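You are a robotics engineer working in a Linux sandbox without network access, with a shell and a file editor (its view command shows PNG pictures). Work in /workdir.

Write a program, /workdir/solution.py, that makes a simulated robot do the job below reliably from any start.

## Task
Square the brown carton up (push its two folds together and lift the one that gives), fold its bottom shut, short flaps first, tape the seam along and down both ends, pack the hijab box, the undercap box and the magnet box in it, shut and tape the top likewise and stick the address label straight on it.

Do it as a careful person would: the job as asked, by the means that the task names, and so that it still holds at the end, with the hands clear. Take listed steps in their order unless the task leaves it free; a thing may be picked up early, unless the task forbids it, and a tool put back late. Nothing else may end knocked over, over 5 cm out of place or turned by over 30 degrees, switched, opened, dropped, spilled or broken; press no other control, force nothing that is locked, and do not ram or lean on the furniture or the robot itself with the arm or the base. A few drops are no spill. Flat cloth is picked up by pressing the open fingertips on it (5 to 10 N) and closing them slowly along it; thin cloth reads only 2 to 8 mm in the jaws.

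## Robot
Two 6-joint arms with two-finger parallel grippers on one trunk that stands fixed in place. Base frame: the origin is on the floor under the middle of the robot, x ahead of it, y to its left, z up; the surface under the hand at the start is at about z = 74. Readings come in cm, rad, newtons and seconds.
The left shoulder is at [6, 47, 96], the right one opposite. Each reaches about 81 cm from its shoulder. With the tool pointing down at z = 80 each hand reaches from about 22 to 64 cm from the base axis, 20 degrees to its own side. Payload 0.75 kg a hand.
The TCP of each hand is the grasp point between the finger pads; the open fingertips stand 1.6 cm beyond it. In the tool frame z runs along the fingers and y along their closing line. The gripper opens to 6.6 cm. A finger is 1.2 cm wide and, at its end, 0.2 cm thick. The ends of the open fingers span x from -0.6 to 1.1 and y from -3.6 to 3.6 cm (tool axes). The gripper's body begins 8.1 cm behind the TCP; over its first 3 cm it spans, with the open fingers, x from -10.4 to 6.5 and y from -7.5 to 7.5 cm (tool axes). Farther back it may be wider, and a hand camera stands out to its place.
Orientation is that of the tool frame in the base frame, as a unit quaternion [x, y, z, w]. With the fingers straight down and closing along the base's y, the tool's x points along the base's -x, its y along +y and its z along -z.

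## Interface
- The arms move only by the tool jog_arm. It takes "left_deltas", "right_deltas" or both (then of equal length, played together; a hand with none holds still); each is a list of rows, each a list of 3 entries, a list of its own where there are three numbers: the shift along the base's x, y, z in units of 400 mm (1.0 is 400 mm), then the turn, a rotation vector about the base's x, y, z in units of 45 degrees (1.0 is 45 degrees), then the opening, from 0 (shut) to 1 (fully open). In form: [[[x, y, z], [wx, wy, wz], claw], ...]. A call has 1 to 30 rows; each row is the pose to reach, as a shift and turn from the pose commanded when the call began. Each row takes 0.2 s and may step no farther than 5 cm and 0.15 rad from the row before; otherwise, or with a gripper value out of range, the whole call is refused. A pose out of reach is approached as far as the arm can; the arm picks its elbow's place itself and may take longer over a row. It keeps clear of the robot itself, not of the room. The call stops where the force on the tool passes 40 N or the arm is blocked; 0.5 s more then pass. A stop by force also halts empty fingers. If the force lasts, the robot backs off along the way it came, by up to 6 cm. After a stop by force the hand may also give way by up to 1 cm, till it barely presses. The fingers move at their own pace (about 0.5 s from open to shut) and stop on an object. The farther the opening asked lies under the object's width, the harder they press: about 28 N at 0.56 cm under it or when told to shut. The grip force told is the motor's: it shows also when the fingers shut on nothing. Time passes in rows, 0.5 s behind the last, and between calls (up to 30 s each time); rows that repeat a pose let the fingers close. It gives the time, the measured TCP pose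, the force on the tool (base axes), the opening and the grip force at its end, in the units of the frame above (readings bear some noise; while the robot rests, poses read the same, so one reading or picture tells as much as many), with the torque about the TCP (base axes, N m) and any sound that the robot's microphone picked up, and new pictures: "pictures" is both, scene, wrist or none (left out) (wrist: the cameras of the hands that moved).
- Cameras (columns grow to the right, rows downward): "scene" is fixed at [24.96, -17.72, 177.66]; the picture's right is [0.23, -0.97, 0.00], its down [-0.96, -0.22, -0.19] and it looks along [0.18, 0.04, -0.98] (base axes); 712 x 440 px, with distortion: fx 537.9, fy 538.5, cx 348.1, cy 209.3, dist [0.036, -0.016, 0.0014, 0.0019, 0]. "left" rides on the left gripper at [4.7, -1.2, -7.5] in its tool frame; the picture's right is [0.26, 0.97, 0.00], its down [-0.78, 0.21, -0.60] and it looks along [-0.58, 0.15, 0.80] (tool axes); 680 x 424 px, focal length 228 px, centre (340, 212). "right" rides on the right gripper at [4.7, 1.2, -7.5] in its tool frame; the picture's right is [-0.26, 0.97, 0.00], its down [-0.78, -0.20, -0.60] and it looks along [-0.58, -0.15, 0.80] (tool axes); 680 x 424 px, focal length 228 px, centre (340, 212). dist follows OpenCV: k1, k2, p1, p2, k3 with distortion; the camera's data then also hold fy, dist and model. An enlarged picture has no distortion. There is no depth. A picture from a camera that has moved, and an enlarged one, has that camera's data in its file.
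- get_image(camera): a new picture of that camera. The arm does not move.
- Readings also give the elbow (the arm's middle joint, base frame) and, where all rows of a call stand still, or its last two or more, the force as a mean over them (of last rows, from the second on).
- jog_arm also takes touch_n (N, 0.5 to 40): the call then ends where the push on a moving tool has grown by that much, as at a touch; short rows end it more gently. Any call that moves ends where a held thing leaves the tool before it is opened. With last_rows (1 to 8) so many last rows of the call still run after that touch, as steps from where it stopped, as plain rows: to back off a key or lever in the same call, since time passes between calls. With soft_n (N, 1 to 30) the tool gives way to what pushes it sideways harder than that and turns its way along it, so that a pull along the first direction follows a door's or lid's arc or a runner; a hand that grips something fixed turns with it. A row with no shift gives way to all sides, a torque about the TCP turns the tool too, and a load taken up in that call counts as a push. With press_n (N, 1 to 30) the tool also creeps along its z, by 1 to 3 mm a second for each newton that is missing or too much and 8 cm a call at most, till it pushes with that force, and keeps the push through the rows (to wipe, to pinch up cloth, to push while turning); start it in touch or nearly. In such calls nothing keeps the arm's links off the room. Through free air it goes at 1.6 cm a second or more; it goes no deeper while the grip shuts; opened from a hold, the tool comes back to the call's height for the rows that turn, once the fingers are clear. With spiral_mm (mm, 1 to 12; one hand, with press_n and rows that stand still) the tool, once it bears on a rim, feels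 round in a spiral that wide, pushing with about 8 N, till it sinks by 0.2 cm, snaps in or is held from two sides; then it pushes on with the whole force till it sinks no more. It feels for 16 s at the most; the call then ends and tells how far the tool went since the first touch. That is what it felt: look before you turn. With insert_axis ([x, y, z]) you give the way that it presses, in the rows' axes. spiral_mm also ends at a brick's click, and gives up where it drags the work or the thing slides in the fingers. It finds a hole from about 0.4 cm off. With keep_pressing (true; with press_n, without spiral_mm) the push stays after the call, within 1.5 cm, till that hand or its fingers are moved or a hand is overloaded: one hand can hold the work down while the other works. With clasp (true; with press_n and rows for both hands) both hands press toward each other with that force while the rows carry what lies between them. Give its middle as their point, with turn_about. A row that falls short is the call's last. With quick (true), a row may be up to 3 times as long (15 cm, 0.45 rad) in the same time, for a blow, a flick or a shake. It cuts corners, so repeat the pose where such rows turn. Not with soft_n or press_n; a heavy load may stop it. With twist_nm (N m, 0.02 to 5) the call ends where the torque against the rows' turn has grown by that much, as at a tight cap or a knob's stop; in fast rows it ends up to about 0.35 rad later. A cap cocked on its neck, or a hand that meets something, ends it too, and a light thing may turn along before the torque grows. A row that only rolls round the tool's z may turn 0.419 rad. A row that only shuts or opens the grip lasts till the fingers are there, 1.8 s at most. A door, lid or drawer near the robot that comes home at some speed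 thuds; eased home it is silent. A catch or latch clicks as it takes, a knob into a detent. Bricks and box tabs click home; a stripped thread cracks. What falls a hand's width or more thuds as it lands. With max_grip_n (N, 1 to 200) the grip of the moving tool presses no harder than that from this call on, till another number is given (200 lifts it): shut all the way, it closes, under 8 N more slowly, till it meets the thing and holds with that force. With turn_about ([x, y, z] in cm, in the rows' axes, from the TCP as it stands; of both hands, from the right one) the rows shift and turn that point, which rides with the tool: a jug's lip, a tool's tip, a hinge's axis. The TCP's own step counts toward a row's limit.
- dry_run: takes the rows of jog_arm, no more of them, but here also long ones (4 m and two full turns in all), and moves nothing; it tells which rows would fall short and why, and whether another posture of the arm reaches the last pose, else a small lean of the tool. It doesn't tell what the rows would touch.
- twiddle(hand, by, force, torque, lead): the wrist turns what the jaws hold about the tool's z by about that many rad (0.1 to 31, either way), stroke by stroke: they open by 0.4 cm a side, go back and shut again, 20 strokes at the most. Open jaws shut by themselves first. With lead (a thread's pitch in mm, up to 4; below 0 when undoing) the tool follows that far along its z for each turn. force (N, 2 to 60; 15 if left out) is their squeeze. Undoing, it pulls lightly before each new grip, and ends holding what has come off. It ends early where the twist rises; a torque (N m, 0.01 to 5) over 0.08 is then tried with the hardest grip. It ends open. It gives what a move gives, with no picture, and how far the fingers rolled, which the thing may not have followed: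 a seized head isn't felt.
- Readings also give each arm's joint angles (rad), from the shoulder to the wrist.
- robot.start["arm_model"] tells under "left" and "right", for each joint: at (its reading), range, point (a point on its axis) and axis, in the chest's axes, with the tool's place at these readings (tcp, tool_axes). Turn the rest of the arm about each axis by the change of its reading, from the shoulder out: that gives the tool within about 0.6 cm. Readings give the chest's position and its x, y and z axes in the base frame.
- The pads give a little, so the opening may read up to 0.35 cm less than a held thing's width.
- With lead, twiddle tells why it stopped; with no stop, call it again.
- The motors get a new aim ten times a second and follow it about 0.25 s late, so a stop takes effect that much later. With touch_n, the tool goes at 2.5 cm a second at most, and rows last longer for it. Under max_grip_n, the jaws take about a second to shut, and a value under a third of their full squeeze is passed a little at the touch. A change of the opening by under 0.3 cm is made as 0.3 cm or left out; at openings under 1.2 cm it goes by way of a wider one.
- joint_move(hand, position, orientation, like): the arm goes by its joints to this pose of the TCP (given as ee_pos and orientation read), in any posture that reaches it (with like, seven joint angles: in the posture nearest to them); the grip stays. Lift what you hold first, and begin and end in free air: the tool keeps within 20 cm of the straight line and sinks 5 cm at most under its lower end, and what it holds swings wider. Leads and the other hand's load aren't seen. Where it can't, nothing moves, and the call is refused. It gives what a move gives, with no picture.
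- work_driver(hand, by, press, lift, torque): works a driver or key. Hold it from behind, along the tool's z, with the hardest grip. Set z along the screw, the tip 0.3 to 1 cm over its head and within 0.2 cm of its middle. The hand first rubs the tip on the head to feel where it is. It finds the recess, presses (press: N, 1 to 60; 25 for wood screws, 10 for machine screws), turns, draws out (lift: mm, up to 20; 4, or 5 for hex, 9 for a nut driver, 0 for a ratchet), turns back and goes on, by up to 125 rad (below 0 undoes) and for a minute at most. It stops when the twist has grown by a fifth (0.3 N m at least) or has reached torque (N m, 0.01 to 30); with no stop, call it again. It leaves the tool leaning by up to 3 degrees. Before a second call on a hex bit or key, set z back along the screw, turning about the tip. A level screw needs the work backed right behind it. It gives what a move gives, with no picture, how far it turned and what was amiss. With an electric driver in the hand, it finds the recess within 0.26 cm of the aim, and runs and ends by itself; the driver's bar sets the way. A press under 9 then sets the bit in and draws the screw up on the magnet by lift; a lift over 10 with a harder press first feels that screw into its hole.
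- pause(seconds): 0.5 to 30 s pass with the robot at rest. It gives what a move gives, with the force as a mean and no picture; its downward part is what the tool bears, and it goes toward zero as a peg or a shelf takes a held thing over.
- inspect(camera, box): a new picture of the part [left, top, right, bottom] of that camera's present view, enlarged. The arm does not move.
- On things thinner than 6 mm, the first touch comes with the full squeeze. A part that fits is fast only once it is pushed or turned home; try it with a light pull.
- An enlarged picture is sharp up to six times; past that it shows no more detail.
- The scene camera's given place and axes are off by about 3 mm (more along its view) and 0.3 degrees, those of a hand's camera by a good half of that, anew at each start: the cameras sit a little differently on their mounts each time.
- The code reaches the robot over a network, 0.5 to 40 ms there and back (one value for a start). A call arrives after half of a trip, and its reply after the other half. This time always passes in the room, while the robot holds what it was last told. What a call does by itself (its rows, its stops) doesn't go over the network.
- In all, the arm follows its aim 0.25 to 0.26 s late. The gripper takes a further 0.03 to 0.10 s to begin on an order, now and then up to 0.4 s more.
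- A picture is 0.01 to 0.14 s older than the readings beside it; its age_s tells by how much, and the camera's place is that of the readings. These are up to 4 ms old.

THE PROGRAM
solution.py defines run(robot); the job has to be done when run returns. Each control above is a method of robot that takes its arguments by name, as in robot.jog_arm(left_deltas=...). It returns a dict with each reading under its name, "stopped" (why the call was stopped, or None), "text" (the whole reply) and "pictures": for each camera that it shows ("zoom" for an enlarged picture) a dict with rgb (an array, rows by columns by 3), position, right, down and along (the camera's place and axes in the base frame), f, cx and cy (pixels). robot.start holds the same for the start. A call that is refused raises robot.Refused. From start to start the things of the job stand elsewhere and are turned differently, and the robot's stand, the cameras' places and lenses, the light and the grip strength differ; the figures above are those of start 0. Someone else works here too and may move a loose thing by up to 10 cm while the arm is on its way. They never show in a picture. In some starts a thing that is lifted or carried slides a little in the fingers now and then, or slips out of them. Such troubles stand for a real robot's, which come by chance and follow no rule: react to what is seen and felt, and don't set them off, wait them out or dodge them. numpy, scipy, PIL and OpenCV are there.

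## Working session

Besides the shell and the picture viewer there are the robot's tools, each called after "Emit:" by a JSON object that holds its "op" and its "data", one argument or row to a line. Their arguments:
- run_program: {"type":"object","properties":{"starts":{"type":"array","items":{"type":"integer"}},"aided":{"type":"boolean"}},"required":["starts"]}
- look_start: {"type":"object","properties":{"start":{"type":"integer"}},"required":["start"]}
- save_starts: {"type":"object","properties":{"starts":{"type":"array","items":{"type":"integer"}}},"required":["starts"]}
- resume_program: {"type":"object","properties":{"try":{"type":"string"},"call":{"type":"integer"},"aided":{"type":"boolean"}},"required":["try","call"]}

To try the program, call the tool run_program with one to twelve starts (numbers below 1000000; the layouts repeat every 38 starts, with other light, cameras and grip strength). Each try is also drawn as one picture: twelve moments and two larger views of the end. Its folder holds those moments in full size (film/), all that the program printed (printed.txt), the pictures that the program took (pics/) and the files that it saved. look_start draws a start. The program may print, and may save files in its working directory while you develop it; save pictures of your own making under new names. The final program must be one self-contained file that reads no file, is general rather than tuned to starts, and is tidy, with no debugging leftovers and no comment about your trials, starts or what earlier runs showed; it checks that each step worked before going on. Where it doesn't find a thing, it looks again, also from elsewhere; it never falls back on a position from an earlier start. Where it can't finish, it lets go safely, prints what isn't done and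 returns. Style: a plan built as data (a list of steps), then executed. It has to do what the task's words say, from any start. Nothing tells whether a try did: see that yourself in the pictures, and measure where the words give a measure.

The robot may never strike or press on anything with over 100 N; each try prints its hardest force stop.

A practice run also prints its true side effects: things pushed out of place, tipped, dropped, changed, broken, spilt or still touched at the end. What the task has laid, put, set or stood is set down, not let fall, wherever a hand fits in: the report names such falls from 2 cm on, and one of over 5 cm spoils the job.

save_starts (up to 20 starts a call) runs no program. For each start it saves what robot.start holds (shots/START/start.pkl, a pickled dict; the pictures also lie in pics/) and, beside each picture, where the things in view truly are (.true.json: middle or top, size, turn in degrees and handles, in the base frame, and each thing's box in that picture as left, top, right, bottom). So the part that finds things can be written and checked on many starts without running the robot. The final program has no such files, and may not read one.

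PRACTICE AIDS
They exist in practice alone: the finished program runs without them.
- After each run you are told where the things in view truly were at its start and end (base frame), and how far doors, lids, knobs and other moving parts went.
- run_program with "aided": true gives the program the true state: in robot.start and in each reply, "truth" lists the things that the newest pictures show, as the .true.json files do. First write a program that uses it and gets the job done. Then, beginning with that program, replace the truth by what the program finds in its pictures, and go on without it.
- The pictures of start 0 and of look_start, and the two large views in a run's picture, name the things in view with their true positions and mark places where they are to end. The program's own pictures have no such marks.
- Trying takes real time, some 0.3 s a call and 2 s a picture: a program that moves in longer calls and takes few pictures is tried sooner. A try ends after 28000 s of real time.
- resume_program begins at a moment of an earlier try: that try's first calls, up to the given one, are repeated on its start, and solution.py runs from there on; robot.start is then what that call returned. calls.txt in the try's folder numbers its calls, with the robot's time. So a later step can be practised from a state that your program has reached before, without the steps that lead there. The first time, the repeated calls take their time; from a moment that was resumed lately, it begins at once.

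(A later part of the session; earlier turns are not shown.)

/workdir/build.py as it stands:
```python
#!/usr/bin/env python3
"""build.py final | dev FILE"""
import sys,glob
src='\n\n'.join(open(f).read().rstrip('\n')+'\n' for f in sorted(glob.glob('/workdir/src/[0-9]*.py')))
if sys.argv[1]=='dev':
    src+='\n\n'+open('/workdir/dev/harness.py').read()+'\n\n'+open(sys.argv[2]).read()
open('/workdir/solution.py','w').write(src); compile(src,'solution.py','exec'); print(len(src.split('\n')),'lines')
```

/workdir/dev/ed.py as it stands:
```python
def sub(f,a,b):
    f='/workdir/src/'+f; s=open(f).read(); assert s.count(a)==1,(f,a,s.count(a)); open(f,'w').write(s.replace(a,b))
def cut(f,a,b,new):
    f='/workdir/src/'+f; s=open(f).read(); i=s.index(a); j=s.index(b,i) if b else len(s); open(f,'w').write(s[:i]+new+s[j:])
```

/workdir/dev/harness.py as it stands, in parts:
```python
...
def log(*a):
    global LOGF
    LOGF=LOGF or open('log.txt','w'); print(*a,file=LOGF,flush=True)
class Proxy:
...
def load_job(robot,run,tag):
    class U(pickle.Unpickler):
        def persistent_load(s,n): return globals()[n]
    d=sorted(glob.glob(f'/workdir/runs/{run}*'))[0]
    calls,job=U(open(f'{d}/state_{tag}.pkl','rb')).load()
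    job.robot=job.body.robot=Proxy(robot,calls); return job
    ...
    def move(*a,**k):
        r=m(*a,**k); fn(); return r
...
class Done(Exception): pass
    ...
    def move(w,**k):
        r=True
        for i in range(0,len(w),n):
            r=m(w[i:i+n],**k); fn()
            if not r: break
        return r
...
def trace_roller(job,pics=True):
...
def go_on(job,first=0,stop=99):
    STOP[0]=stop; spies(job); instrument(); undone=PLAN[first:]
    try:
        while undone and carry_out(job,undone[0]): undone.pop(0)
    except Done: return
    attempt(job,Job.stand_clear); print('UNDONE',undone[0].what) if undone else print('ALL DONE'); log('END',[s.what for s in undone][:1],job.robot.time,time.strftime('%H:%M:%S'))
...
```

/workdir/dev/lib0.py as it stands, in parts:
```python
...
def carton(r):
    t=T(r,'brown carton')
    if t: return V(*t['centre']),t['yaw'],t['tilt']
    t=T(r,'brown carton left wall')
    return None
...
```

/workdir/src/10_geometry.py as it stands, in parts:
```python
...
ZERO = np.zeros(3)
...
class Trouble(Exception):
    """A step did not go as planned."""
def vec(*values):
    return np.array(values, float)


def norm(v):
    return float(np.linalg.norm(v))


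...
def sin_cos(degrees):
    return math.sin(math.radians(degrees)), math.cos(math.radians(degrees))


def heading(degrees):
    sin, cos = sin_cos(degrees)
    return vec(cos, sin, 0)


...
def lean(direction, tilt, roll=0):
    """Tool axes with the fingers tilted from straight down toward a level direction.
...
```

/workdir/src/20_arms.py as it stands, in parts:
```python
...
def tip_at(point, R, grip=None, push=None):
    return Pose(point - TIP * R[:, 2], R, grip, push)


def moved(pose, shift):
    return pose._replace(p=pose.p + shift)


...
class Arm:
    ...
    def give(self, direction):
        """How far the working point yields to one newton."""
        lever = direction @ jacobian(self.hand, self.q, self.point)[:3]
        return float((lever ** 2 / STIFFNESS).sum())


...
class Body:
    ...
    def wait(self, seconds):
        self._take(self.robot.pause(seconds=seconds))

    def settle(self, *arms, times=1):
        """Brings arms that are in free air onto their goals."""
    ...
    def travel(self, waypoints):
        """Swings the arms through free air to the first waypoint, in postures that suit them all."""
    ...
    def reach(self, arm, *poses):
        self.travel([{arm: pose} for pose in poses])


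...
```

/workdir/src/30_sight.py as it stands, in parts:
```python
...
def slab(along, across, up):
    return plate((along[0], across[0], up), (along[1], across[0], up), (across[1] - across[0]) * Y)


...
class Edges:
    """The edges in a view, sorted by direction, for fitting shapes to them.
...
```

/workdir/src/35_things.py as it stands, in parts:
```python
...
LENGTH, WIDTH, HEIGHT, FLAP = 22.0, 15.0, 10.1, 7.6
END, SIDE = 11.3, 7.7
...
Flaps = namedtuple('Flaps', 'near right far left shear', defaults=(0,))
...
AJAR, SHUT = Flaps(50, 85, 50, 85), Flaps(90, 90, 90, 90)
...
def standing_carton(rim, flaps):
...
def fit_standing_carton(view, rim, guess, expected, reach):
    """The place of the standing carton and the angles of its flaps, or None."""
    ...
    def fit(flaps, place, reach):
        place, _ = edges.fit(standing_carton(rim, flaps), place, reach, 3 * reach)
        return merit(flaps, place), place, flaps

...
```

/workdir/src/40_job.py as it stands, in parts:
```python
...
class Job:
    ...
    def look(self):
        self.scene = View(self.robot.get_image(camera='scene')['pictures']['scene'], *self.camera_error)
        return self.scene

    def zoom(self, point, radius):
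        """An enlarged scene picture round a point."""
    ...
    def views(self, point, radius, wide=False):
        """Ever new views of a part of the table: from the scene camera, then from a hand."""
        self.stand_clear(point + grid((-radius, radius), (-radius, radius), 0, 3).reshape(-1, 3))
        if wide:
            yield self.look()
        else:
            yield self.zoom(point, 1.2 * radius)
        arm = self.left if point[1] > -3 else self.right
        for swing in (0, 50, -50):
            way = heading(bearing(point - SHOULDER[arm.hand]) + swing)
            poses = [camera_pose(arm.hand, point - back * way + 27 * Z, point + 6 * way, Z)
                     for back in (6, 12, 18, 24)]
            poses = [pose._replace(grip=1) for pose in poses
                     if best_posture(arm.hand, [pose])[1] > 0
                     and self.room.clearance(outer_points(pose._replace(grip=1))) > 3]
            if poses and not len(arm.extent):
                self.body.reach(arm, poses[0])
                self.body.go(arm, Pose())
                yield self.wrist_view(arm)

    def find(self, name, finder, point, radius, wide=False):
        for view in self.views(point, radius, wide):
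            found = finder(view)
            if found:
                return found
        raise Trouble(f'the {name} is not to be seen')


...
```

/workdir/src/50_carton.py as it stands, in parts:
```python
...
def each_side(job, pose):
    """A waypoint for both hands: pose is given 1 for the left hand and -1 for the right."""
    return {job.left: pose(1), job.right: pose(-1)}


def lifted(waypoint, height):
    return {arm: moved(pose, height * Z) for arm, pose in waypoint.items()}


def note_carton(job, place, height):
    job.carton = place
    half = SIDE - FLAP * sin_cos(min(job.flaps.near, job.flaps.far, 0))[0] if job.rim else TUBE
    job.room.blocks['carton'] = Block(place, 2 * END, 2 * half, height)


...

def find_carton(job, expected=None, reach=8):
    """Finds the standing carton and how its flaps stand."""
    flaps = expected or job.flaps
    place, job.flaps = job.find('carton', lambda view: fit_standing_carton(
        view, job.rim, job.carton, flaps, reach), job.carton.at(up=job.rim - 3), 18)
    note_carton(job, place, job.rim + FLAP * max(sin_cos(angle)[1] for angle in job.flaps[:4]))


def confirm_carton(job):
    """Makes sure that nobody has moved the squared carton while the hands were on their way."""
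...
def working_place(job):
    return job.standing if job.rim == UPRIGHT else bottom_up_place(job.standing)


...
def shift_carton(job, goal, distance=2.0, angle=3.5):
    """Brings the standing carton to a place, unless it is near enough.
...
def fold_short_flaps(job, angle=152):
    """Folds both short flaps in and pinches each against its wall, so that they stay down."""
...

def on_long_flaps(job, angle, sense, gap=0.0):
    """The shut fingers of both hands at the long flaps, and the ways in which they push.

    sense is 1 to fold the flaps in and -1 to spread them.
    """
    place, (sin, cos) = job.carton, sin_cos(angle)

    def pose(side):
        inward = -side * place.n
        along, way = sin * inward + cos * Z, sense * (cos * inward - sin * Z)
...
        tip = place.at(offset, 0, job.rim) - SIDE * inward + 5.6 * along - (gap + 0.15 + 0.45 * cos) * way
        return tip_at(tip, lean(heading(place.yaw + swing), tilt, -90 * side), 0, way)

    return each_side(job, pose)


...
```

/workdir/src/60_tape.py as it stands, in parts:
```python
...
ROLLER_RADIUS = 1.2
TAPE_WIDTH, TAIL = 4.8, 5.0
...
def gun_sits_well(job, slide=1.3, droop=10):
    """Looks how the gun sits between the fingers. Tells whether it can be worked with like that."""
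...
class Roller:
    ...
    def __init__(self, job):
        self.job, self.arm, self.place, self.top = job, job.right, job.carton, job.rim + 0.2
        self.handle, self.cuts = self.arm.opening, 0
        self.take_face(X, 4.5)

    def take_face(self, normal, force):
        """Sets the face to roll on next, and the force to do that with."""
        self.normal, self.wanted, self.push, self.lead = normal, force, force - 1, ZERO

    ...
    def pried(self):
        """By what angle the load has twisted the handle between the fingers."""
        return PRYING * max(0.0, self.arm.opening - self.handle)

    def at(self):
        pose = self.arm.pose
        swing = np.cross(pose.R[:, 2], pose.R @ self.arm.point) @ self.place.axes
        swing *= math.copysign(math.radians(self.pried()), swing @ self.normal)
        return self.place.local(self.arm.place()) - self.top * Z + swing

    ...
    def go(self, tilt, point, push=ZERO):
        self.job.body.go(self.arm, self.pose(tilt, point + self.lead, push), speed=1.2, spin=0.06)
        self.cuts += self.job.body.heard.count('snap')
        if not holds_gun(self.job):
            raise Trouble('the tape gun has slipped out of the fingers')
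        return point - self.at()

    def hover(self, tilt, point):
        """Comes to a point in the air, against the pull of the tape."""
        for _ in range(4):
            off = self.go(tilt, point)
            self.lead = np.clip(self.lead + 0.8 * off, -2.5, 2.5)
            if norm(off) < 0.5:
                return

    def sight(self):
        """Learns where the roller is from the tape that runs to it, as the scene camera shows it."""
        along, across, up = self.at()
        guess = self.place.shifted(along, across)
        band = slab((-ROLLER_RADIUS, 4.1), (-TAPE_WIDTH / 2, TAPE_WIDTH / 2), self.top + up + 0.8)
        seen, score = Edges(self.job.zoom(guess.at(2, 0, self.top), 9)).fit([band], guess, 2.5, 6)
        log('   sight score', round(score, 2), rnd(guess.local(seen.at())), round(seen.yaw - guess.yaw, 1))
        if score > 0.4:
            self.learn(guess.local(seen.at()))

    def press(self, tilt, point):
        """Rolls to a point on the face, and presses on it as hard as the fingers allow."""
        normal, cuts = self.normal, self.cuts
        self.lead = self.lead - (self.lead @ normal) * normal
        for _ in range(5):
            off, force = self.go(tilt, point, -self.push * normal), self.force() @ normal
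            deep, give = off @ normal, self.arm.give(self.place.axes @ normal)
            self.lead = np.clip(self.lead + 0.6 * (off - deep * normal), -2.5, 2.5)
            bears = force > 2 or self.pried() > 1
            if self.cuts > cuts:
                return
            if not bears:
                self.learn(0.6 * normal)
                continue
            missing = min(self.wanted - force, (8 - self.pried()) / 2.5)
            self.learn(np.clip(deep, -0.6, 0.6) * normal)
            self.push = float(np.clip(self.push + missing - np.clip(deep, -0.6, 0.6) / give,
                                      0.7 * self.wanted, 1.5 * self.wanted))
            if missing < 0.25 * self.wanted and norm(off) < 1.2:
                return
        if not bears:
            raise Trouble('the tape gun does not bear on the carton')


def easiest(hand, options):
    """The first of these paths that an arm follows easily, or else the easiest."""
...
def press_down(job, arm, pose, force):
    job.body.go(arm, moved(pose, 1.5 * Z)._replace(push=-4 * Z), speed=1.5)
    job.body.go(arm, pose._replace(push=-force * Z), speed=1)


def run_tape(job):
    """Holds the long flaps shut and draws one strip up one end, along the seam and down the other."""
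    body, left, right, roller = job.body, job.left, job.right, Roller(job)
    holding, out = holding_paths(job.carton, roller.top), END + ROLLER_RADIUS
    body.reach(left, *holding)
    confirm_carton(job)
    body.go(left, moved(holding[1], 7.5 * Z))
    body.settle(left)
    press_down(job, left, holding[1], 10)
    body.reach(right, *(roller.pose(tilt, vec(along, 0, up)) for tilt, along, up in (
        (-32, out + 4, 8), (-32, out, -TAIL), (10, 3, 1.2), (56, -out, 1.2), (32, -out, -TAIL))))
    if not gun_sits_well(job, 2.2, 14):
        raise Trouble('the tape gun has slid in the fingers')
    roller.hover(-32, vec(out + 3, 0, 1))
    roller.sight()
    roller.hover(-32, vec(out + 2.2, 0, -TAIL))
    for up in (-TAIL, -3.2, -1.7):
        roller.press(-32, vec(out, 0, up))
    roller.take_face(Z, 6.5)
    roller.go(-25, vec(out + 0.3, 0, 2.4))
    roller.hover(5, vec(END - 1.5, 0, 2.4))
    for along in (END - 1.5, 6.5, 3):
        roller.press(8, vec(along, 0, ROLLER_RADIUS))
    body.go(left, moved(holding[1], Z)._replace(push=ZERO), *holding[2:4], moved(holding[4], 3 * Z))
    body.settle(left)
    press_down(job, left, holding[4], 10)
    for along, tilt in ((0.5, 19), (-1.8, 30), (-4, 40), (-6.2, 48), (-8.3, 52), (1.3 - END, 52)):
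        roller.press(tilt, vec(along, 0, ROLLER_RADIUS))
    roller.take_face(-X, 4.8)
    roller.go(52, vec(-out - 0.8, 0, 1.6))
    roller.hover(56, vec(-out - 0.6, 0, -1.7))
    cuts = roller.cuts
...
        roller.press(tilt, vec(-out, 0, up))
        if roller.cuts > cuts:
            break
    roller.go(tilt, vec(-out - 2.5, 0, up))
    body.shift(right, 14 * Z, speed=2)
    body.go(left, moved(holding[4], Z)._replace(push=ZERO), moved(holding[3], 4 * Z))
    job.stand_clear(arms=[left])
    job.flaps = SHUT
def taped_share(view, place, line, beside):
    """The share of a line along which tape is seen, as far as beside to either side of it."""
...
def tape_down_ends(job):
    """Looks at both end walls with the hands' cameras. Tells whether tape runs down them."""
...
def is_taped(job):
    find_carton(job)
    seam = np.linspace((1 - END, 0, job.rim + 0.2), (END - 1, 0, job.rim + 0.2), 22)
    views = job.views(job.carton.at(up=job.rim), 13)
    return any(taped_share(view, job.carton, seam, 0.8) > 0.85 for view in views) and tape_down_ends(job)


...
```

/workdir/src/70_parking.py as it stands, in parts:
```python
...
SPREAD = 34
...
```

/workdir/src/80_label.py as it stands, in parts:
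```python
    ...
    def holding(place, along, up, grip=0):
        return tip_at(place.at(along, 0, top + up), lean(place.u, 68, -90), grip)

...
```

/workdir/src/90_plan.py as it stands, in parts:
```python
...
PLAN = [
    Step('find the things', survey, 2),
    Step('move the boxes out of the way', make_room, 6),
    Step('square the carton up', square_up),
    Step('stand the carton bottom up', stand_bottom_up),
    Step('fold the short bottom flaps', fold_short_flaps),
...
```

```bash
cd /workdir/dev; python - <<'E'
from ed import *
cut('50_carton.py','def on_long_flaps(job, angle, sense, gap=0.0):',None,'''def on_long_flaps(job, angles, sense, gap=0.0, wide=0.0):
    """The shut fingers at the far flap (left hand) and the near one, and the ways in which they push.

    sense is 1 to fold the flaps in and -1 to spread them. wide takes the hands farther apart.
    """
    place = job.carton

    def pose(side):
        inward, (sin, cos) = -side * place.n, sin_cos(angles[side < 0])
        along, way = sin * inward + cos * Z, sense * (cos * inward - sin * Z)
        swing, tilt, offset = (-30, 55 - 9 * max(sin, 0), 0.9 + 0.6 * sense) if side > 0 else (115, 35, 0)
        hinge = place.at(offset, 0, job.rim) - (SIDE - wide * min(sin, 0)) * inward
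        tip = hinge + 5.6 * along - (gap + 0.15 + 0.45 * cos) * way
        return tip_at(tip, lean(heading(place.yaw + swing), tilt, -90 * side), 0, way)

    return each_side(job, pose)


def pushing(waypoint, forces):
    return {arm: pose._replace(push=forces.get(arm, 0) * pose.push) for arm, pose in waypoint.items()}


def bend_long_flaps(job, first, last, rest):
    """Turns both long flaps at once, pushing as hard as it takes to keep up with them.

    The angles are those of the far flap and the near one. The hands leave them at the angles rest.
    Tells whether the flaps gave way.
    """
    body, sense, spans = job.body, np.sign(last - rest)[0], np.abs(last - first)

    def beside(angles, gap=0.0, wide=0.0):
        return pushing(on_long_flaps(job, angles, sense, gap, wide), {})

    entry = [lifted(beside(first, 3.5, 3), 6), beside(first, 3.5, 3), beside(first, 3.5)]
    body.travel(entry + [beside(first), beside(last)])
    confirm_carton(job)
    body.move(entry[1:])
    body.settle(job.left, job.right)
    body.move([beside(first, 0.3)], speed=1.5)
    forces = dict.fromkeys(body.arms, 4.5)
    for turned in np.linspace(12, spans.max(), 1 + int(spans.max() / 14)):
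        waypoint = on_long_flaps(job, first + sense * np.minimum(turned, spans), sense)
        for _ in range(3):
            free = body.move([pushing(waypoint, forces)], speed=1.5, may_stop=True)
            lags = {arm: (pose.p - arm.pose.p) @ pose.push for arm, pose in waypoint.items()}
            for arm, pose in waypoint.items():
                more = np.clip(0.7 * lags[arm] / arm.give(pose.push), -2.5, 2.5)
                forces[arm] = float(np.clip(forces[arm] + more, 0, 10))
            if max(lags.values()) < 0.7 or not free:
                break
        if sum(lags.values()) > 3 or not free:
            body.move(entry[::-1], speed=1.5)
            return False
    body.wait(10)
    leaving = [beside(angles) for angles in np.linspace(last, rest, 7)] + [lifted(beside(rest, 1), 6)]
    for arms in ([job.left], [job.right]) if sense > 0 else [body.arms]:
        body.move([{arm: waypoint[arm] for arm in arms} for waypoint in leaving], speed=1.5)
    return True


def fold_long_flaps(job):
    shift_carton(job, working_place(job), 3, 5)
    folded = bend_long_flaps(job, vec(job.flaps.far, job.flaps.near), vec(90, 90), vec(20, 20))
    find_carton(job, AJAR if folded else None)
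    if not folded and max(job.flaps.near, job.flaps.far) < 15:
        fold_short_flaps(job)
    if not folded or min(job.flaps.near, job.flaps.far) < 30:
        raise Trouble('the long flaps do not fold down')


def spread_long_flaps(job):
    """Bends the long flaps outward, so that the hand that packs fits between them."""
    shift_carton(job, job.standing)
    bend_long_flaps(job, np.minimum((job.flaps.far, job.flaps.near), 0), vec(-66, -74), vec(-10, -10))
    find_carton(job, Flaps(-SPREAD, 0, -SPREAD, 0))
    if max(job.flaps.near, job.flaps.far) > -20:
        raise Trouble('the long flaps do not stay spread')
''')
cut('50_carton.py','def find_carton(job, expected=None, reach=8):','    note_carton(job, place, job.rim + FLAP','''def find_carton(job, expected=None):
    """Finds the standing carton and how its flaps stand."""
    def fit(view):
        fits = (fit_standing_carton(view, job.rim, job.carton, expected or job.flaps, reach) for reach in (11, 22))
        return next(filter(None, fits), None)

    place, job.flaps = job.find('carton', fit, job.carton.at(up=job.rim - 3), 18)
''')
sub('35_things.py','place, _ = edges.fit(standing_carton(rim, flaps), place, reach, 3 * reach)','place, _ = edges.fit(standing_carton(rim, flaps), place, reach, 2.5 * reach)')
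sub('40_job.py','''        if wide:
            yield self.look()
        else:
            yield self.zoom(point, 1.2 * radius)
''','''        if not wide:
            yield self.zoom(point, 1.2 * radius)
        yield self.look()
''')
# taping
sub('60_tape.py','''        self.take_face(X, 4.5)

    def take_face(self, normal, force):
        """Sets the face to roll on next, and the force to do that with."""
''','''        self.take_face(X, 4.5)

    def take_face(self, normal, force):
        """Sets the face to roll on next, and the force to do that with."""
''')
sub('60_tape.py','''        swing *= math.copysign(math.radians(self.pried()), swing @ self.normal)
''','''        swing *= math.copysign(math.radians(self.pried()), swing[0] * (self.normal[0] or 1))
''')
cut('60_tape.py','        band = slab(','        log(','''        band = slab((-ROLLER_RADIUS, 3.5), (-TAPE_WIDTH / 2, TAPE_WIDTH / 2), self.top + up + 0.8)
        rims = [band[[0, 1]], band[[2, 3]], band[[3, 0]]]
        seen, score = Edges(self.job.zoom(guess.at(2, 0, self.top), 9)).fit(rims, guess, 3.5, 9)
''')
sub('60_tape.py','bears = force > 2 or self.pried() > 1','bears = force > 0.45 * self.wanted or self.pried() > 1 and normal[0]')
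sub('60_tape.py','''            raise Trouble('the tape gun does not bear on the carton')
''','''            raise Trouble('the tape gun does not bear on the carton')
        if norm(off) > 2.5:
            raise Trouble('the tape gun is caught on the carton')
''')
cut('60_tape.py','''    body.reach(right, *(roller.pose(tilt''','''    if not gun_sits_well(job, 2.2''','''    body.reach(right, *(roller.pose(tilt, vec(along, 0, up)) for tilt, along, up in (
        (-32, out + 4, 8), (-32, out, -TAIL), (3, 8, 1.2), (3, -9, 1.2), (56, -out, 1.2), (32, -out, -TAIL))))
''')
cut('60_tape.py','    for up in (-TAIL, -3.2, -1.7):','    cuts = roller.cuts\n','''    for up in (-TAIL, -3.2, -1.4):
        roller.press(-32, vec(out, 0, up))
    roller.take_face(Z, 8.5)
    roller.go(-28, vec(out + 0.3, 0, 2.6))
    roller.hover(0, vec(END - 3, 0, 2.6))
    for along in (END - 3, 5.5, 2.8):
        roller.press(3, vec(along, 0, ROLLER_RADIUS))
    body.go(left, moved(holding[1], Z)._replace(push=ZERO), *holding[2:4], moved(holding[4], 3 * Z))
    body.settle(left)
    press_down(job, left, holding[4], 10)
    for along in np.linspace(0, 2.2 - END, 4):
        roller.press(3, vec(along, 0, ROLLER_RADIUS))
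    roller.take_face(-X, 4.8)
    roller.go(10, vec(1.2 - END, 0, 2.8))
    roller.go(50, vec(-out - 0.8, 0, 2))
    roller.hover(56, vec(-out - 0.9, 0, -1.7))
''')
sub('60_tape.py','''    views = job.views(job.carton.at(up=job.rim), 13)
    return any(taped_share(view, job.carton, seam, 0.8) > 0.85 for view in views) and tape_down_ends(job)''',
'''    view = job.zoom(job.carton.at(up=job.rim), 15)
    return taped_share(view, job.carton, seam, 0.8) > 0.9 and tape_down_ends(job)''')
E
cd ..; cat > dev/r5.py <<E
def run(robot):
    job=load_job(robot,'122_start1','s6'); trace_roller(job,True)
    PLAN[6]=PLAN[6]._replace(tries=1)
    go_on(job,6,7)
E
python build.py dev dev/r5.py
```

```text
2832 lines
```

Emit:
{"op": "resume_program", "data": {
  "try": "122_start1",
  "call": 193,
  "aided": true
}}

```text
start 1: the program ran to its end; ended at 508 s after 109 calls; force stops 0; side effects: none; picture: runs/124_start1/film.png
truly, at the start (base frame, cm): brown carton middle [47.6, -5.5, 74.2], turned -75.0 degrees; hijab box middle [52.5, 12.8, 75.9], turned -165.0 degrees; brown carton inside top [43.3, -6.6, 81.8], turned -75.0 degrees; undercap box middle [57.2, 25.8, 75.7], turned -105.0 degrees; magnet box middle [37.5, 27.2, 75.3], turned -15.0 degrees; address label middle [69.2, 20.1, 81.5], turned -93.0 degrees; rung bracket middle [43.3, 40.5, 76.1], turned -90.0 degrees; rung bracket middle [49.1, 40.5, 76.1], turned -86.0 degrees; rung bracket middle [37.5, 40.5, 76.1], turned -94.0 degrees; rung bracket middle [54.9, 40.5, 76.1], turned -94.0 degrees; rung middle [51.5, 45.7, 75.9], turned 0.0 degrees; rung bracket middle [60.7, 40.5, 76.1], turned -90.0 degrees; brown carton left bottom flap middle [38.5, -4.3, 74.8], turned to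 0.0 degrees (shut 90.0, open 0.0); brown carton front bottom flap middle [39.1, -7.8, 74.2], turned to 0.0 degrees (shut 90.0, open 0.0); rung middle [51.5, 50.5, 75.9], turned 0.0 degrees; brown carton back bottom flap middle [43.0, -22.3, 75.1], turned to 0.0 degrees (shut 90.0, open 0.0)
truly, at the end (base frame, cm): brown carton middle [31.9, -10.0, 86.6], turned -52.0 degrees; hijab box middle [49.5, 34.4, 75.9], turned -162.0 degrees; brown carton inside top [38.0, -5.3, 91.1], turned -52.0 degrees; undercap box middle [56.8, 28.7, 75.7], turned -163.0 degrees; magnet box middle [37.5, 27.2, 75.3], turned -15.0 degrees; address label middle [69.2, 20.1, 81.5], turned -93.0 degrees; rung bracket middle [37.5, 40.5, 76.1], turned -94.0 degrees; rung bracket middle [43.3, 40.5, 76.1], turned -90.0 degrees; rung bracket middle [49.1, 40.5, 76.1], turned -86.0 degrees; brown carton left wall middle [31.2, 3.6, 86.6], turned to 90.4 degrees (shut 90.0, open 0.0); red tape gun middle [52.1, -41.2, 76.9], turned -4.0 degrees; brown carton left bottom flap middle [33.5, 0.6, 91.1], turned to 93.5 degrees (shut 90.0, open 0.0); rung middle [51.5, 45.7, 75.9], turned 0.0 degrees; rung bracket middle [54.9, 40.5, 76.1], turned -94.0 degrees; rung middle [51.5, 50.5, 75.9], turned 0.0 degrees; rung rest middle [51.5, 50.5, 75.0], turned -90.0 degrees
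truly, parts that move: brown carton left bottom flap turns from 90 (shut) to 0 (open) degrees: 0 at the start, 0 to 94 on the way, 93.5 at the end; brown carton front bottom flap turns from 90 (shut) to 0 (open) degrees: 0 at the start, 0 to 90.4 on the way, 90.3 at the end; brown carton back bottom flap turns from 90 (shut) to 0 (open) degrees: 0 at the start, 0 to 90.6 on the way, 90.5 at the end; brown carton right bottom flap turns from 90 (shut) to 0 (open) degrees: 91.6 at the start, 91.6 to 93.2 on the way, 92.7 at the end; brown carton right wall turns from 90 (shut) to 0 (open) degrees: 90.6 at the start, 90.4 to 90.6 on the way, 90.4 at the end; brown carton left wall turns from 90 (shut) to 0 (open) degrees: 90.6 at the start, 90.4 to 90.6 on the way, 90.4 at the end; brown carton right top flap turns from 90 (shut) to 0 (open) degrees: 0 at the start, 0 to 0 on the way, 0 at the end; brown carton front top flap turns from 90 (shut) to 0 (open) degrees: -0.8 at the start, -1.6 to 0.2 on the way, -1.6 at the end
Trying to tape the bottom: the tape gun is caught on the carton.
UNDONE tape the bottom
```

```bash
cd /workdir; ./lg 124 | grep -E "sight|gun hold|tape|XX"; ./gl 124 0 2000; ls runs/124*/pics | grep png | tail -5 | tr '\n' ' '
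```

```text
>> 6 tape the bottom call 193 t=387
   gun hold True [0.2 0 0.1] -4.6 2.16
   gun hold True [-0.5 0 1.2] 8.3 2.16
   sight score 0.89 [-1.1 -0.6 0] 1.3
   sight [0.7 1 -0.5]
XX call 281 Trouble(the tape gun is caught on the carton) press:1998 < run_tape:2057 < tape_seam:2110
   gun hold True [0.1 0 0.2] -2.7 2.16
END [tape the bottom] 507.5
220 [15.5 0 1] -32 0 at [15.5 0 0.9] F [0.1 0.9 1]  TRUE ([14.7 -0.3 0.6] -32 -1) 
223 [14.7 0 -5] -32 0 at [14.7 0.1 -5] F [-0.2 2 0.1]  TRUE ([15.1 0.6 -5.2] -31 0) 
225 [12.5 0 -5] -32 3.5 at [12.5 0 -5.6] F [2.4 2.2 -0.1] pry 2 TRUE ([12.5 0.5 -5.4] -32 -1) 
227 [12.5 0 -5] -32 5.6 at [12.4 -0.2 -5.4] F [4.4 1.6 -0.3] pry 2 TRUE ([12.5 0.3 -5.3] -31 -2) 
229 [12.5 0 -3.2] -32 5.6 at [12.5 0.3 -3.1] F [4.4 3.2 -0.8] pry 2 TRUE ([12.7 0.9 -3.2] -30 -1) rip
231 [12.5 0 -1.4] -32 5.8 at [12.4 0.2 -1.3] F [4.1 4.9 -1.5] pry 2 TRUE ([12.5 0.9 -1.4] -31 0) rip
233 [12.8 0 2.6] -28 0 at [12.7 0.1 2.4] F [-0.7 2.8 -0.6]  TRUE ([13 0.7 1.8] -27 -1) 
235 [8.3 0 2.6] 0 0 at [9.2 0 2.2] F [0.3 1.8 -0.4]  TRUE ([10.1 0.8 2.2] 4 -1) 
237 [8.3 0 2.6] 0 0 at [8.4 0 2.4] F [0.1 1.7 1.3]  TRUE ([9.1 0.7 2.6] 3 -1) 
239 [8.3 0 1.2] 3 7.5 at [9.2 -0.4 0.9] F [0.3 -0.3 7] pry 2 TRUE ([9.3 0.2 1.1] 7 -2) rip
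241 [5.5 0 1.2] 3 8 at [6.6 0.2 1.2] F [1.8 -0.7 6]  TRUE ([7.4 0.9 1.1] 9 -1) rip
243 [5.5 0 1.2] 3 10.7 at [6 0.2 1.2] F [1.9 -0.9 7]  TRUE ([6.8 0.5 1.1] 10 -2) 
245 [2.8 0 1.2] 3 12.3 at [3.2 0 1.2] F [2.2 -1.3 7.7]  TRUE ([4.3 0.4 1.1] 10 -2) rip
251 [0 0 1.2] 3 12.8 at [0.1 0 1.2] F [1.7 0.4 8.6]  TRUE ([1.3 0.4 1.1] 10 -1) rip
253 [-3 0 1.2] 3 12.7 at [-3 0.1 1.2] F [1.9 -0.4 8.9]  TRUE ([-1.8 0.3 1.1] 10 -2) rip
255 [-6.1 0 1.2] 3 12.3 at [-6.2 0 1.2] F [2.1 -0.9 8.2]  TRUE ([-5 0 1.1] 9 -2) rip
257 [-9.1 0 1.2] 3 12.6 at [-9 0.1 1.2] F [2 -0.1 8.5]  TRUE ([-7.8 0.2 1.1] 9 -2) rip
259 [-10.1 0 2.8] 10 0 at [-9.1 0.1 2.5] F [0 0 2.8]  TRUE ([-7.9 0.3 2.5] 15 -2) 
261 [-13.3 0 2] 50 0 at [-12.5 0.6 3.1] F [-1 1.7 1.6]  TRUE ([-11.5 0.5 3.9] 56 -1) 
263 [-13.4 0 -1.7] 56 0 at [-12.8 0.7 -0.4] F [-1 1.3 1.8]  TRUE ([-12.1 0.5 0.3] 61 -1) rip
265 [-13.4 0 -1.7] 56 0 at [-13.4 0.1 -1.5] F [-1.1 1.1 1.8]  TRUE ([-12.5 0.1 -0.6] 61 -1) 
267 [-12.5 0 -1.7] 56 3.8 at [-13.8 0.2 -3.8] F [-5.5 1.3 1.9] pry 8 TRUE ([-12.6 -0.1 -2.5] 56 0) rip
269 [-12.5 0 -1.7] 56 3.9 at [-13.2 0.3 -2.7] F [-4.7 2.6 0.8] pry 8 TRUE ([-12.5 -0.1 -1.3] 56 -1) rip
271 [-12.5 0 -1.7] 56 4.8 at [-12.4 0.3 -1.4] F [-4.4 2.5 1] pry 8 TRUE ([-12.6 -0.2 -0.1] 55 -2) 
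273 [-12.5 0 -3.2] 54 4.6 at [-8.5 0.6 0] F [-0.1 0.2 3] pry 2 TRUE ([-8.7 -0.3 1.1] 65 -5) rip
275 [-12.5 0 -3.2] 54 6.1 at [-7.2 0.5 -0.3] F [0.1 -1.7 5.2] pry 2 TRUE ([-6.9 -0.6 1] 70 -6) rip
277 [-12.5 0 -3.2] 54 7.2 at [-6.8 0.2 -1.4] F [0.6 -3.2 6.1] pry 4 TRUE ([-5.3 -1.1 1.2] 73 -7) rip
279 [-12.5 0 -3.2] 54 7.2 at [-6.9 0.1 -1.7] F [0.5 -2.9 6.4] pry 4 TRUE ([-4.6 -1.1 1.1] 74 -7) 
281 [-12.5 0 -3.2] 54 7.2 at [-7.3 0.1 -2.4] F [0.6 -3 6.5] pry 6 TRUE ([-4 -1.1 1.1] 74 -7) 
314_scene.png 316_scene.png 318_scene.png 320_scene.png 327_right.png 
```

```bash
cd /workdir; ls; wc -l src/*.py; cat src/60_tape.py
```

```text
build.py
dev
gl
lg
pics
runs
shots
solution.py
src
src_bak1
src_bak2
src_bak3
src_bak4
src_bak5
start0
v
   119 src/10_geometry.py
   468 src/20_arms.py
   259 src/30_sight.py
   173 src/35_things.py
   292 src/40_job.py
   480 src/50_carton.py
   314 src/60_tape.py
   150 src/70_parking.py
   179 src/75_boxes.py
   125 src/80_label.py
    78 src/90_plan.py
  2637 total
# --------------------------------------------------------------------------------------------
# Taping
# --------------------------------------------------------------------------------------------

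GUN_HOLD = Pose(vec(-3.4, -1.8, GUN_MIDDLE - 0.3), lean(X, 7, 180))
GUN_WEIGHT = 4.5
GUN_EXTENT = np.array([(along, across, up) for up in (0, 2 * GUN_MIDDLE) for along, across in
                       ((-15.5, -1.8), (-9, -1.8), (0, 5), (8, 5.5), (16, 0), (16, -6.5), (8, -6.5))])
ROLLER_RADIUS = 1.2
TAPE_WIDTH, TAIL = 4.8, 5.0

# The degrees by which the handle has twisted for each cm that it has forced the fingers apart.
PRYING = 50


def gun_grasp(place, hold=GUN_HOLD):
    """The right hand on the lying gun's handle, turned a little if its wrist needs that."""
    def pose(twist):
        return Pose(place.world(hold.p), turn(Z, twist) @ place.axes @ hold.R)

    return max(map(pose, (0, 3.5, -3.5, 7, -7)),
               key=lambda pose: min(0.0, best_posture('right', [moved(pose, 8 * Z), pose])[1]))


def holds_gun(job):
    return 1.5 < job.right.opening < 4.0


def note_gun_hold(job, hold):
    job.gun_hold = hold
    roller, centre, extent = ((points - hold.p) @ hold.R for points in
                              (GUN_ROLLER, vec(2, 0, GUN_MIDDLE), GUN_EXTENT))
    job.right.carry(roller, GUN_WEIGHT, centre, extent)


def gun_sits_well(job, slide=1.3, droop=10):
    """Looks how the gun sits between the fingers. Tells whether it can be worked with like that."""
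    hold = job.seen_hold(job.right, GUN_HOLD, lying_gun(), DEEP_RED, 4.5, 45)
    hold = moved(hold, 0.5 * Z) if hold else job.gun_hold
    along, _, out = hold.p - GUN_HOLD.p
    log('   gun hold', hold is not job.gun_hold, rnd(hold.p - GUN_HOLD.p), rnd(np.degrees(rotvec(hold.R @ GUN_HOLD.R.T))[1]), job.right.opening)
    well = abs(along) < 2 and out < slide and norm(rotvec(hold.R @ GUN_HOLD.R.T)) < math.radians(droop)
    if not well or job.right.pose.R[2, 2] < -0.7:
        note_gun_hold(job, hold)
    return well and holds_gun(job)


def take_gun(job):
    body, arm = job.body, job.right
    for _ in range(5):
        find_gun(job)
        grasp = gun_grasp(job.gun)
        body.reach(arm, moved(grasp, 14 * Z)._replace(grip=0.9), grasp)
        body.shift(arm, -7 * Z)
        body.settle(arm)
        seen = fit_gun(job.wrist_view(arm), job.gun, 2, 6)
        if seen and seen.near(job.gun, 1.5, 5, 360):
            body.go(arm, grasp, speed=1.5)
            body.settle(arm)
            body.go(arm, Pose(grip=0), hold=7, max_grip_n=200)
            note_gun_hold(job, GUN_HOLD)
            job.gun_home = job.gun_home or job.gun
            body.shift(arm, 4 * Z, speed=1, hold=3, may_stop=True)
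            if gun_sits_well(job):
                body.shift(arm, 18 * Z - 6 * X, speed=2)
                return
            lower_gun(job, grasp)
        else:
            body.shift(arm, 10 * Z)
    raise Trouble('the tape gun does not come up')


def lower_gun(job, grasp):
    """Lowers the gun until the table bears it, lets go and takes the hand away."""
    body, arm = job.body, job.right
    arm.point = arm.centre
    for height in np.arange(3, -2, -0.6):
        body.go(arm, moved(grasp, height * Z), speed=0.7, may_stop=True)
        if arm.lag()[2] < -0.5:
            break
    arm.empty()
    job.gun_hold = None
    body.go(arm, arm.pose, Pose(grip=0.9), hold=2)
    body.go(arm, moved(arm.goal, -8 * arm.goal.R[:, 2]), moved(arm.goal, 20 * Z))


def put_gun_back(job):
    """Lays the gun down where it was taken from."""
    body, arm, grasp = job.body, job.right, gun_grasp(job.gun_home)
    body.reach(arm, moved(grasp, 20 * Z - 6 * X), grasp)
    gun_sits_well(job)
    grasp = gun_grasp(job.gun_home, job.gun_hold)
    body.go(arm, moved(grasp, 14 * Z), moved(grasp, 4.5 * Z), speed=2)
    body.settle(arm)
    job.gun = job.gun_home
    lower_gun(job, grasp)


def tidy_gun_away(job):
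    """Sees to it that the gun lies where it was taken from."""
    for _ in range(3):
        find_gun(job)
        if job.gun.near(job.gun_home, 3, 15, 360):
            job.gun_home = None
            return
        take_gun(job)
        put_gun_back(job)
    raise Trouble('the tape gun is not back in its place')


class Roller:
    """The gun's roller, feeling its way over the carton.

    Points are in the carton's axes, from the middle of its top.
    """

    def __init__(self, job):
        self.job, self.arm, self.place, self.top = job, job.right, job.carton, job.rim + 0.2
        self.handle, self.cuts = self.arm.opening, 0
        self.take_face(X, 4.5)

    def take_face(self, normal, force):
        """Sets the face to roll on next, and the force to do that with."""
        self.normal, self.wanted, self.push, self.lead = normal, force, force - 1, ZERO

    def pose(self, tilt, point, push=ZERO):
        """The pose that puts the roller at a point, with the gun upright and its top tilted ahead."""
        place = self.place
        axes = turn(place.n, -tilt) @ np.column_stack([-Z, place.u, -place.n])
        return self.arm.at(place.world(point + self.top * Z), axes @ self.job.gun_hold.R, 0,
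                           place.axes @ push)

    def force(self):
        return self.arm.force(free=self.place.n) @ self.place.axes

    def pried(self):
        """By what angle the load has twisted the handle between the fingers."""
        return PRYING * max(0.0, self.arm.opening - self.handle)

    def at(self):
        pose = self.arm.pose
        swing = np.cross(pose.R[:, 2], pose.R @ self.arm.point) @ self.place.axes
        swing *= math.copysign(math.radians(self.pried()), swing[0] * (self.normal[0] or 1))
        return self.place.local(self.arm.place()) - self.top * Z + swing

    def learn(self, error):
        """Notes that the roller is farther than it was taken to be by that much."""
        self.arm.point = self.arm.point + self.place.axes @ error @ self.arm.pose.R

    def go(self, tilt, point, push=ZERO):
        self.job.body.go(self.arm, self.pose(tilt, point + self.lead, push), speed=1.2, spin=0.06)
        self.cuts += self.job.body.heard.count('snap')
        if not holds_gun(self.job):
            raise Trouble('the tape gun has slipped out of the fingers')
        return point - self.at()

    def hover(self, tilt, point):
        """Comes to a point in the air, against the pull of the tape."""
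        for _ in range(4):
            off = self.go(tilt, point)
            self.lead = np.clip(self.lead + 0.8 * off, -2.5, 2.5)
            if norm(off) < 0.5:
                return

    def sight(self):
        """Learns where the roller is from the tape that runs to it, as the scene camera shows it."""
        along, across, up = self.at()
        guess = self.place.shifted(along, across)
        band = slab((-ROLLER_RADIUS, 3.5), (-TAPE_WIDTH / 2, TAPE_WIDTH / 2), self.top + up + 0.8)
        rims = [band[[0, 1]], band[[2, 3]], band[[3, 0]]]
        seen, score = Edges(self.job.zoom(guess.at(2, 0, self.top), 9)).fit(rims, guess, 3.5, 9)
        log('   sight score', round(score, 2), rnd(guess.local(seen.at())), round(seen.yaw - guess.yaw, 1))
        if score > 0.4:
            self.learn(guess.local(seen.at()))

    def press(self, tilt, point):
        """Rolls to a point on the face, and presses on it as hard as the fingers allow."""
        normal, cuts = self.normal, self.cuts
        self.lead = self.lead - (self.lead @ normal) * normal
        for _ in range(5):
            off, force = self.go(tilt, point, -self.push * normal), self.force() @ normal
            deep, give = off @ normal, self.arm.give(self.place.axes @ normal)
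            self.lead = np.clip(self.lead + 0.6 * (off - deep * normal), -2.5, 2.5)
            bears = force > 0.45 * self.wanted or self.pried() > 1 and normal[0]
            if self.cuts > cuts:
                return
            if not bears:
                self.learn(0.6 * normal)
                continue
            missing = min(self.wanted - force, (8 - self.pried()) / 2.5)
            self.learn(np.clip(deep, -0.6, 0.6) * normal)
            self.push = float(np.clip(self.push + missing - np.clip(deep, -0.6, 0.6) / give,
                                      0.7 * self.wanted, 1.5 * self.wanted))
            if missing < 0.25 * self.wanted and norm(off) < 1.2:
                return
        if not bears:
            raise Trouble('the tape gun does not bear on the carton')
        if norm(off) > 2.5:
            raise Trouble('the tape gun is caught on the carton')


def easiest(hand, options):
    """The first of these paths that an arm follows easily, or else the easiest."""
    return max(options, key=lambda path: min(0.05, best_posture(hand, path)[1]))


def holding_paths(place, top):
    """The left hand's ways onto both long flaps near their end, and from there onto the far one."""
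    def path(first, second):
        both, far = place.at(-6.5, 0, top), place.at(-3, 5.9, top)
        ahead, aside = lean(place.u, first), lean(heading(place.yaw - 55), second)
        return [tip_at(both + 12 * Z - 3 * place.u, ahead, 1), tip_at(both, ahead, 1),
                tip_at(both + 5 * Z - 3 * place.u, ahead, 0),
                tip_at(far + 5 * Z - 6 * place.u + 2 * place.n, aside, 0), tip_at(far, aside, 0)]

    return easiest('left', [path(*tilts) for tilts in ((45, 50), (30, 35), (30, 25), (20, 20))])


def press_down(job, arm, pose, force):
    job.body.go(arm, moved(pose, 1.5 * Z)._replace(push=-4 * Z), speed=1.5)
    job.body.go(arm, pose._replace(push=-force * Z), speed=1)


def run_tape(job):
    """Holds the long flaps shut and draws one strip up one end, along the seam and down the other."""
    body, left, right, roller = job.body, job.left, job.right, Roller(job)
    holding, out = holding_paths(job.carton, roller.top), END + ROLLER_RADIUS
    body.reach(left, *holding)
    confirm_carton(job)
    body.go(left, moved(holding[1], 7.5 * Z))
    body.settle(left)
    press_down(job, left, holding[1], 10)
    body.reach(right, *(roller.pose(tilt, vec(along, 0, up)) for tilt, along, up in (
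        (-32, out + 4, 8), (-32, out, -TAIL), (3, 8, 1.2), (3, -9, 1.2), (56, -out, 1.2), (32, -out, -TAIL))))
    if not gun_sits_well(job, 2.2, 14):
        raise Trouble('the tape gun has slid in the fingers')
    roller.hover(-32, vec(out + 3, 0, 1))
    roller.sight()
    roller.hover(-32, vec(out + 2.2, 0, -TAIL))
    for up in (-TAIL, -3.2, -1.4):
        roller.press(-32, vec(out, 0, up))
    roller.take_face(Z, 8.5)
    roller.go(-28, vec(out + 0.3, 0, 2.6))
    roller.hover(0, vec(END - 3, 0, 2.6))
    for along in (END - 3, 5.5, 2.8):
        roller.press(3, vec(along, 0, ROLLER_RADIUS))
    body.go(left, moved(holding[1], Z)._replace(push=ZERO), *holding[2:4], moved(holding[4], 3 * Z))
    body.settle(left)
    press_down(job, left, holding[4], 10)
    for along in np.linspace(0, 2.2 - END, 4):
        roller.press(3, vec(along, 0, ROLLER_RADIUS))
    roller.take_face(-X, 4.8)
    roller.go(10, vec(1.2 - END, 0, 2.8))
    roller.go(50, vec(-out - 0.8, 0, 2))
    roller.hover(56, vec(-out - 0.9, 0, -1.7))
    cuts = roller.cuts
    for tilt, up in ((56, -1.7), (54, -3.2), (46, -4.2), (39, -4.8), (33, -5.4), (28, -6)):
        roller.press(tilt, vec(-out, 0, up))
        if roller.cuts > cuts:
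            break
    roller.go(tilt, vec(-out - 2.5, 0, up))
    body.shift(right, 14 * Z, speed=2)
    body.go(left, moved(holding[4], Z)._replace(push=ZERO), moved(holding[3], 4 * Z))
    job.stand_clear(arms=[left])
    job.flaps = SHUT


def taped_share(view, place, line, beside):
    """The share of a line along which tape is seen, as far as beside to either side of it."""
    def colours(across):
        points = place.world(line + across * Y)
        return np.stack([view.sample(view.log[..., channel], points) for channel in range(3)], axis=1)

    def covered(side):
        middle, bare = colours(side * beside), colours(side * 5.5)
        return (np.linalg.norm(middle - bare, axis=1) > 0.08) & (middle[:, 0] > bare[:, 0] - 0.3)

    log('   tape', [''.join('.#'[int(c)] for c in covered(side)) for side in (1, -1)])
    return min(covered(side).mean() for side in (1, -1))


def tape_down_ends(job):
    """Looks at both end walls with the hands' cameras. Tells whether tape runs down them."""
    place = job.carton

    def looking(side):
        ways = [heading(bearing(side * place.u) + swing) for swing in (0, 20, -20, 40, -40)]
        return easiest('left' if side > 0 else 'right', [
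            [tip_at(place.at(-side * END, 0, job.rim + 5) - 7 * way, lean(way, 30), 1)] for way in ways])[0]

    job.body.travel([each_side(job, looking)])
    job.body.settle(job.left, job.right)
    return all(taped_share(job.wrist_view(arm), place,
                           np.linspace((along, 0, job.rim - 1.2), (along, 0, job.rim - 4), 10), 0) > 0.65
               for arm, along in ((job.left, -END), (job.right, END)))


def is_taped(job):
    find_carton(job)
    seam = np.linspace((1 - END, 0, job.rim + 0.2), (END - 1, 0, job.rim + 0.2), 22)
    view = job.zoom(job.carton.at(up=job.rim), 15)
    return taped_share(view, job.carton, seam, 0.8) > 0.9 and tape_down_ends(job)


def tape_seam(job):
    if job.flaps == SHUT and is_taped(job):
        return
    job.flaps = AJAR
    shift_carton(job, working_place(job), 2, 3)
    take_gun(job)
    run_tape(job)
    put_gun_back(job)
    if not is_taped(job):
        raise Trouble('the tape does not cover the seam and both ends')
```

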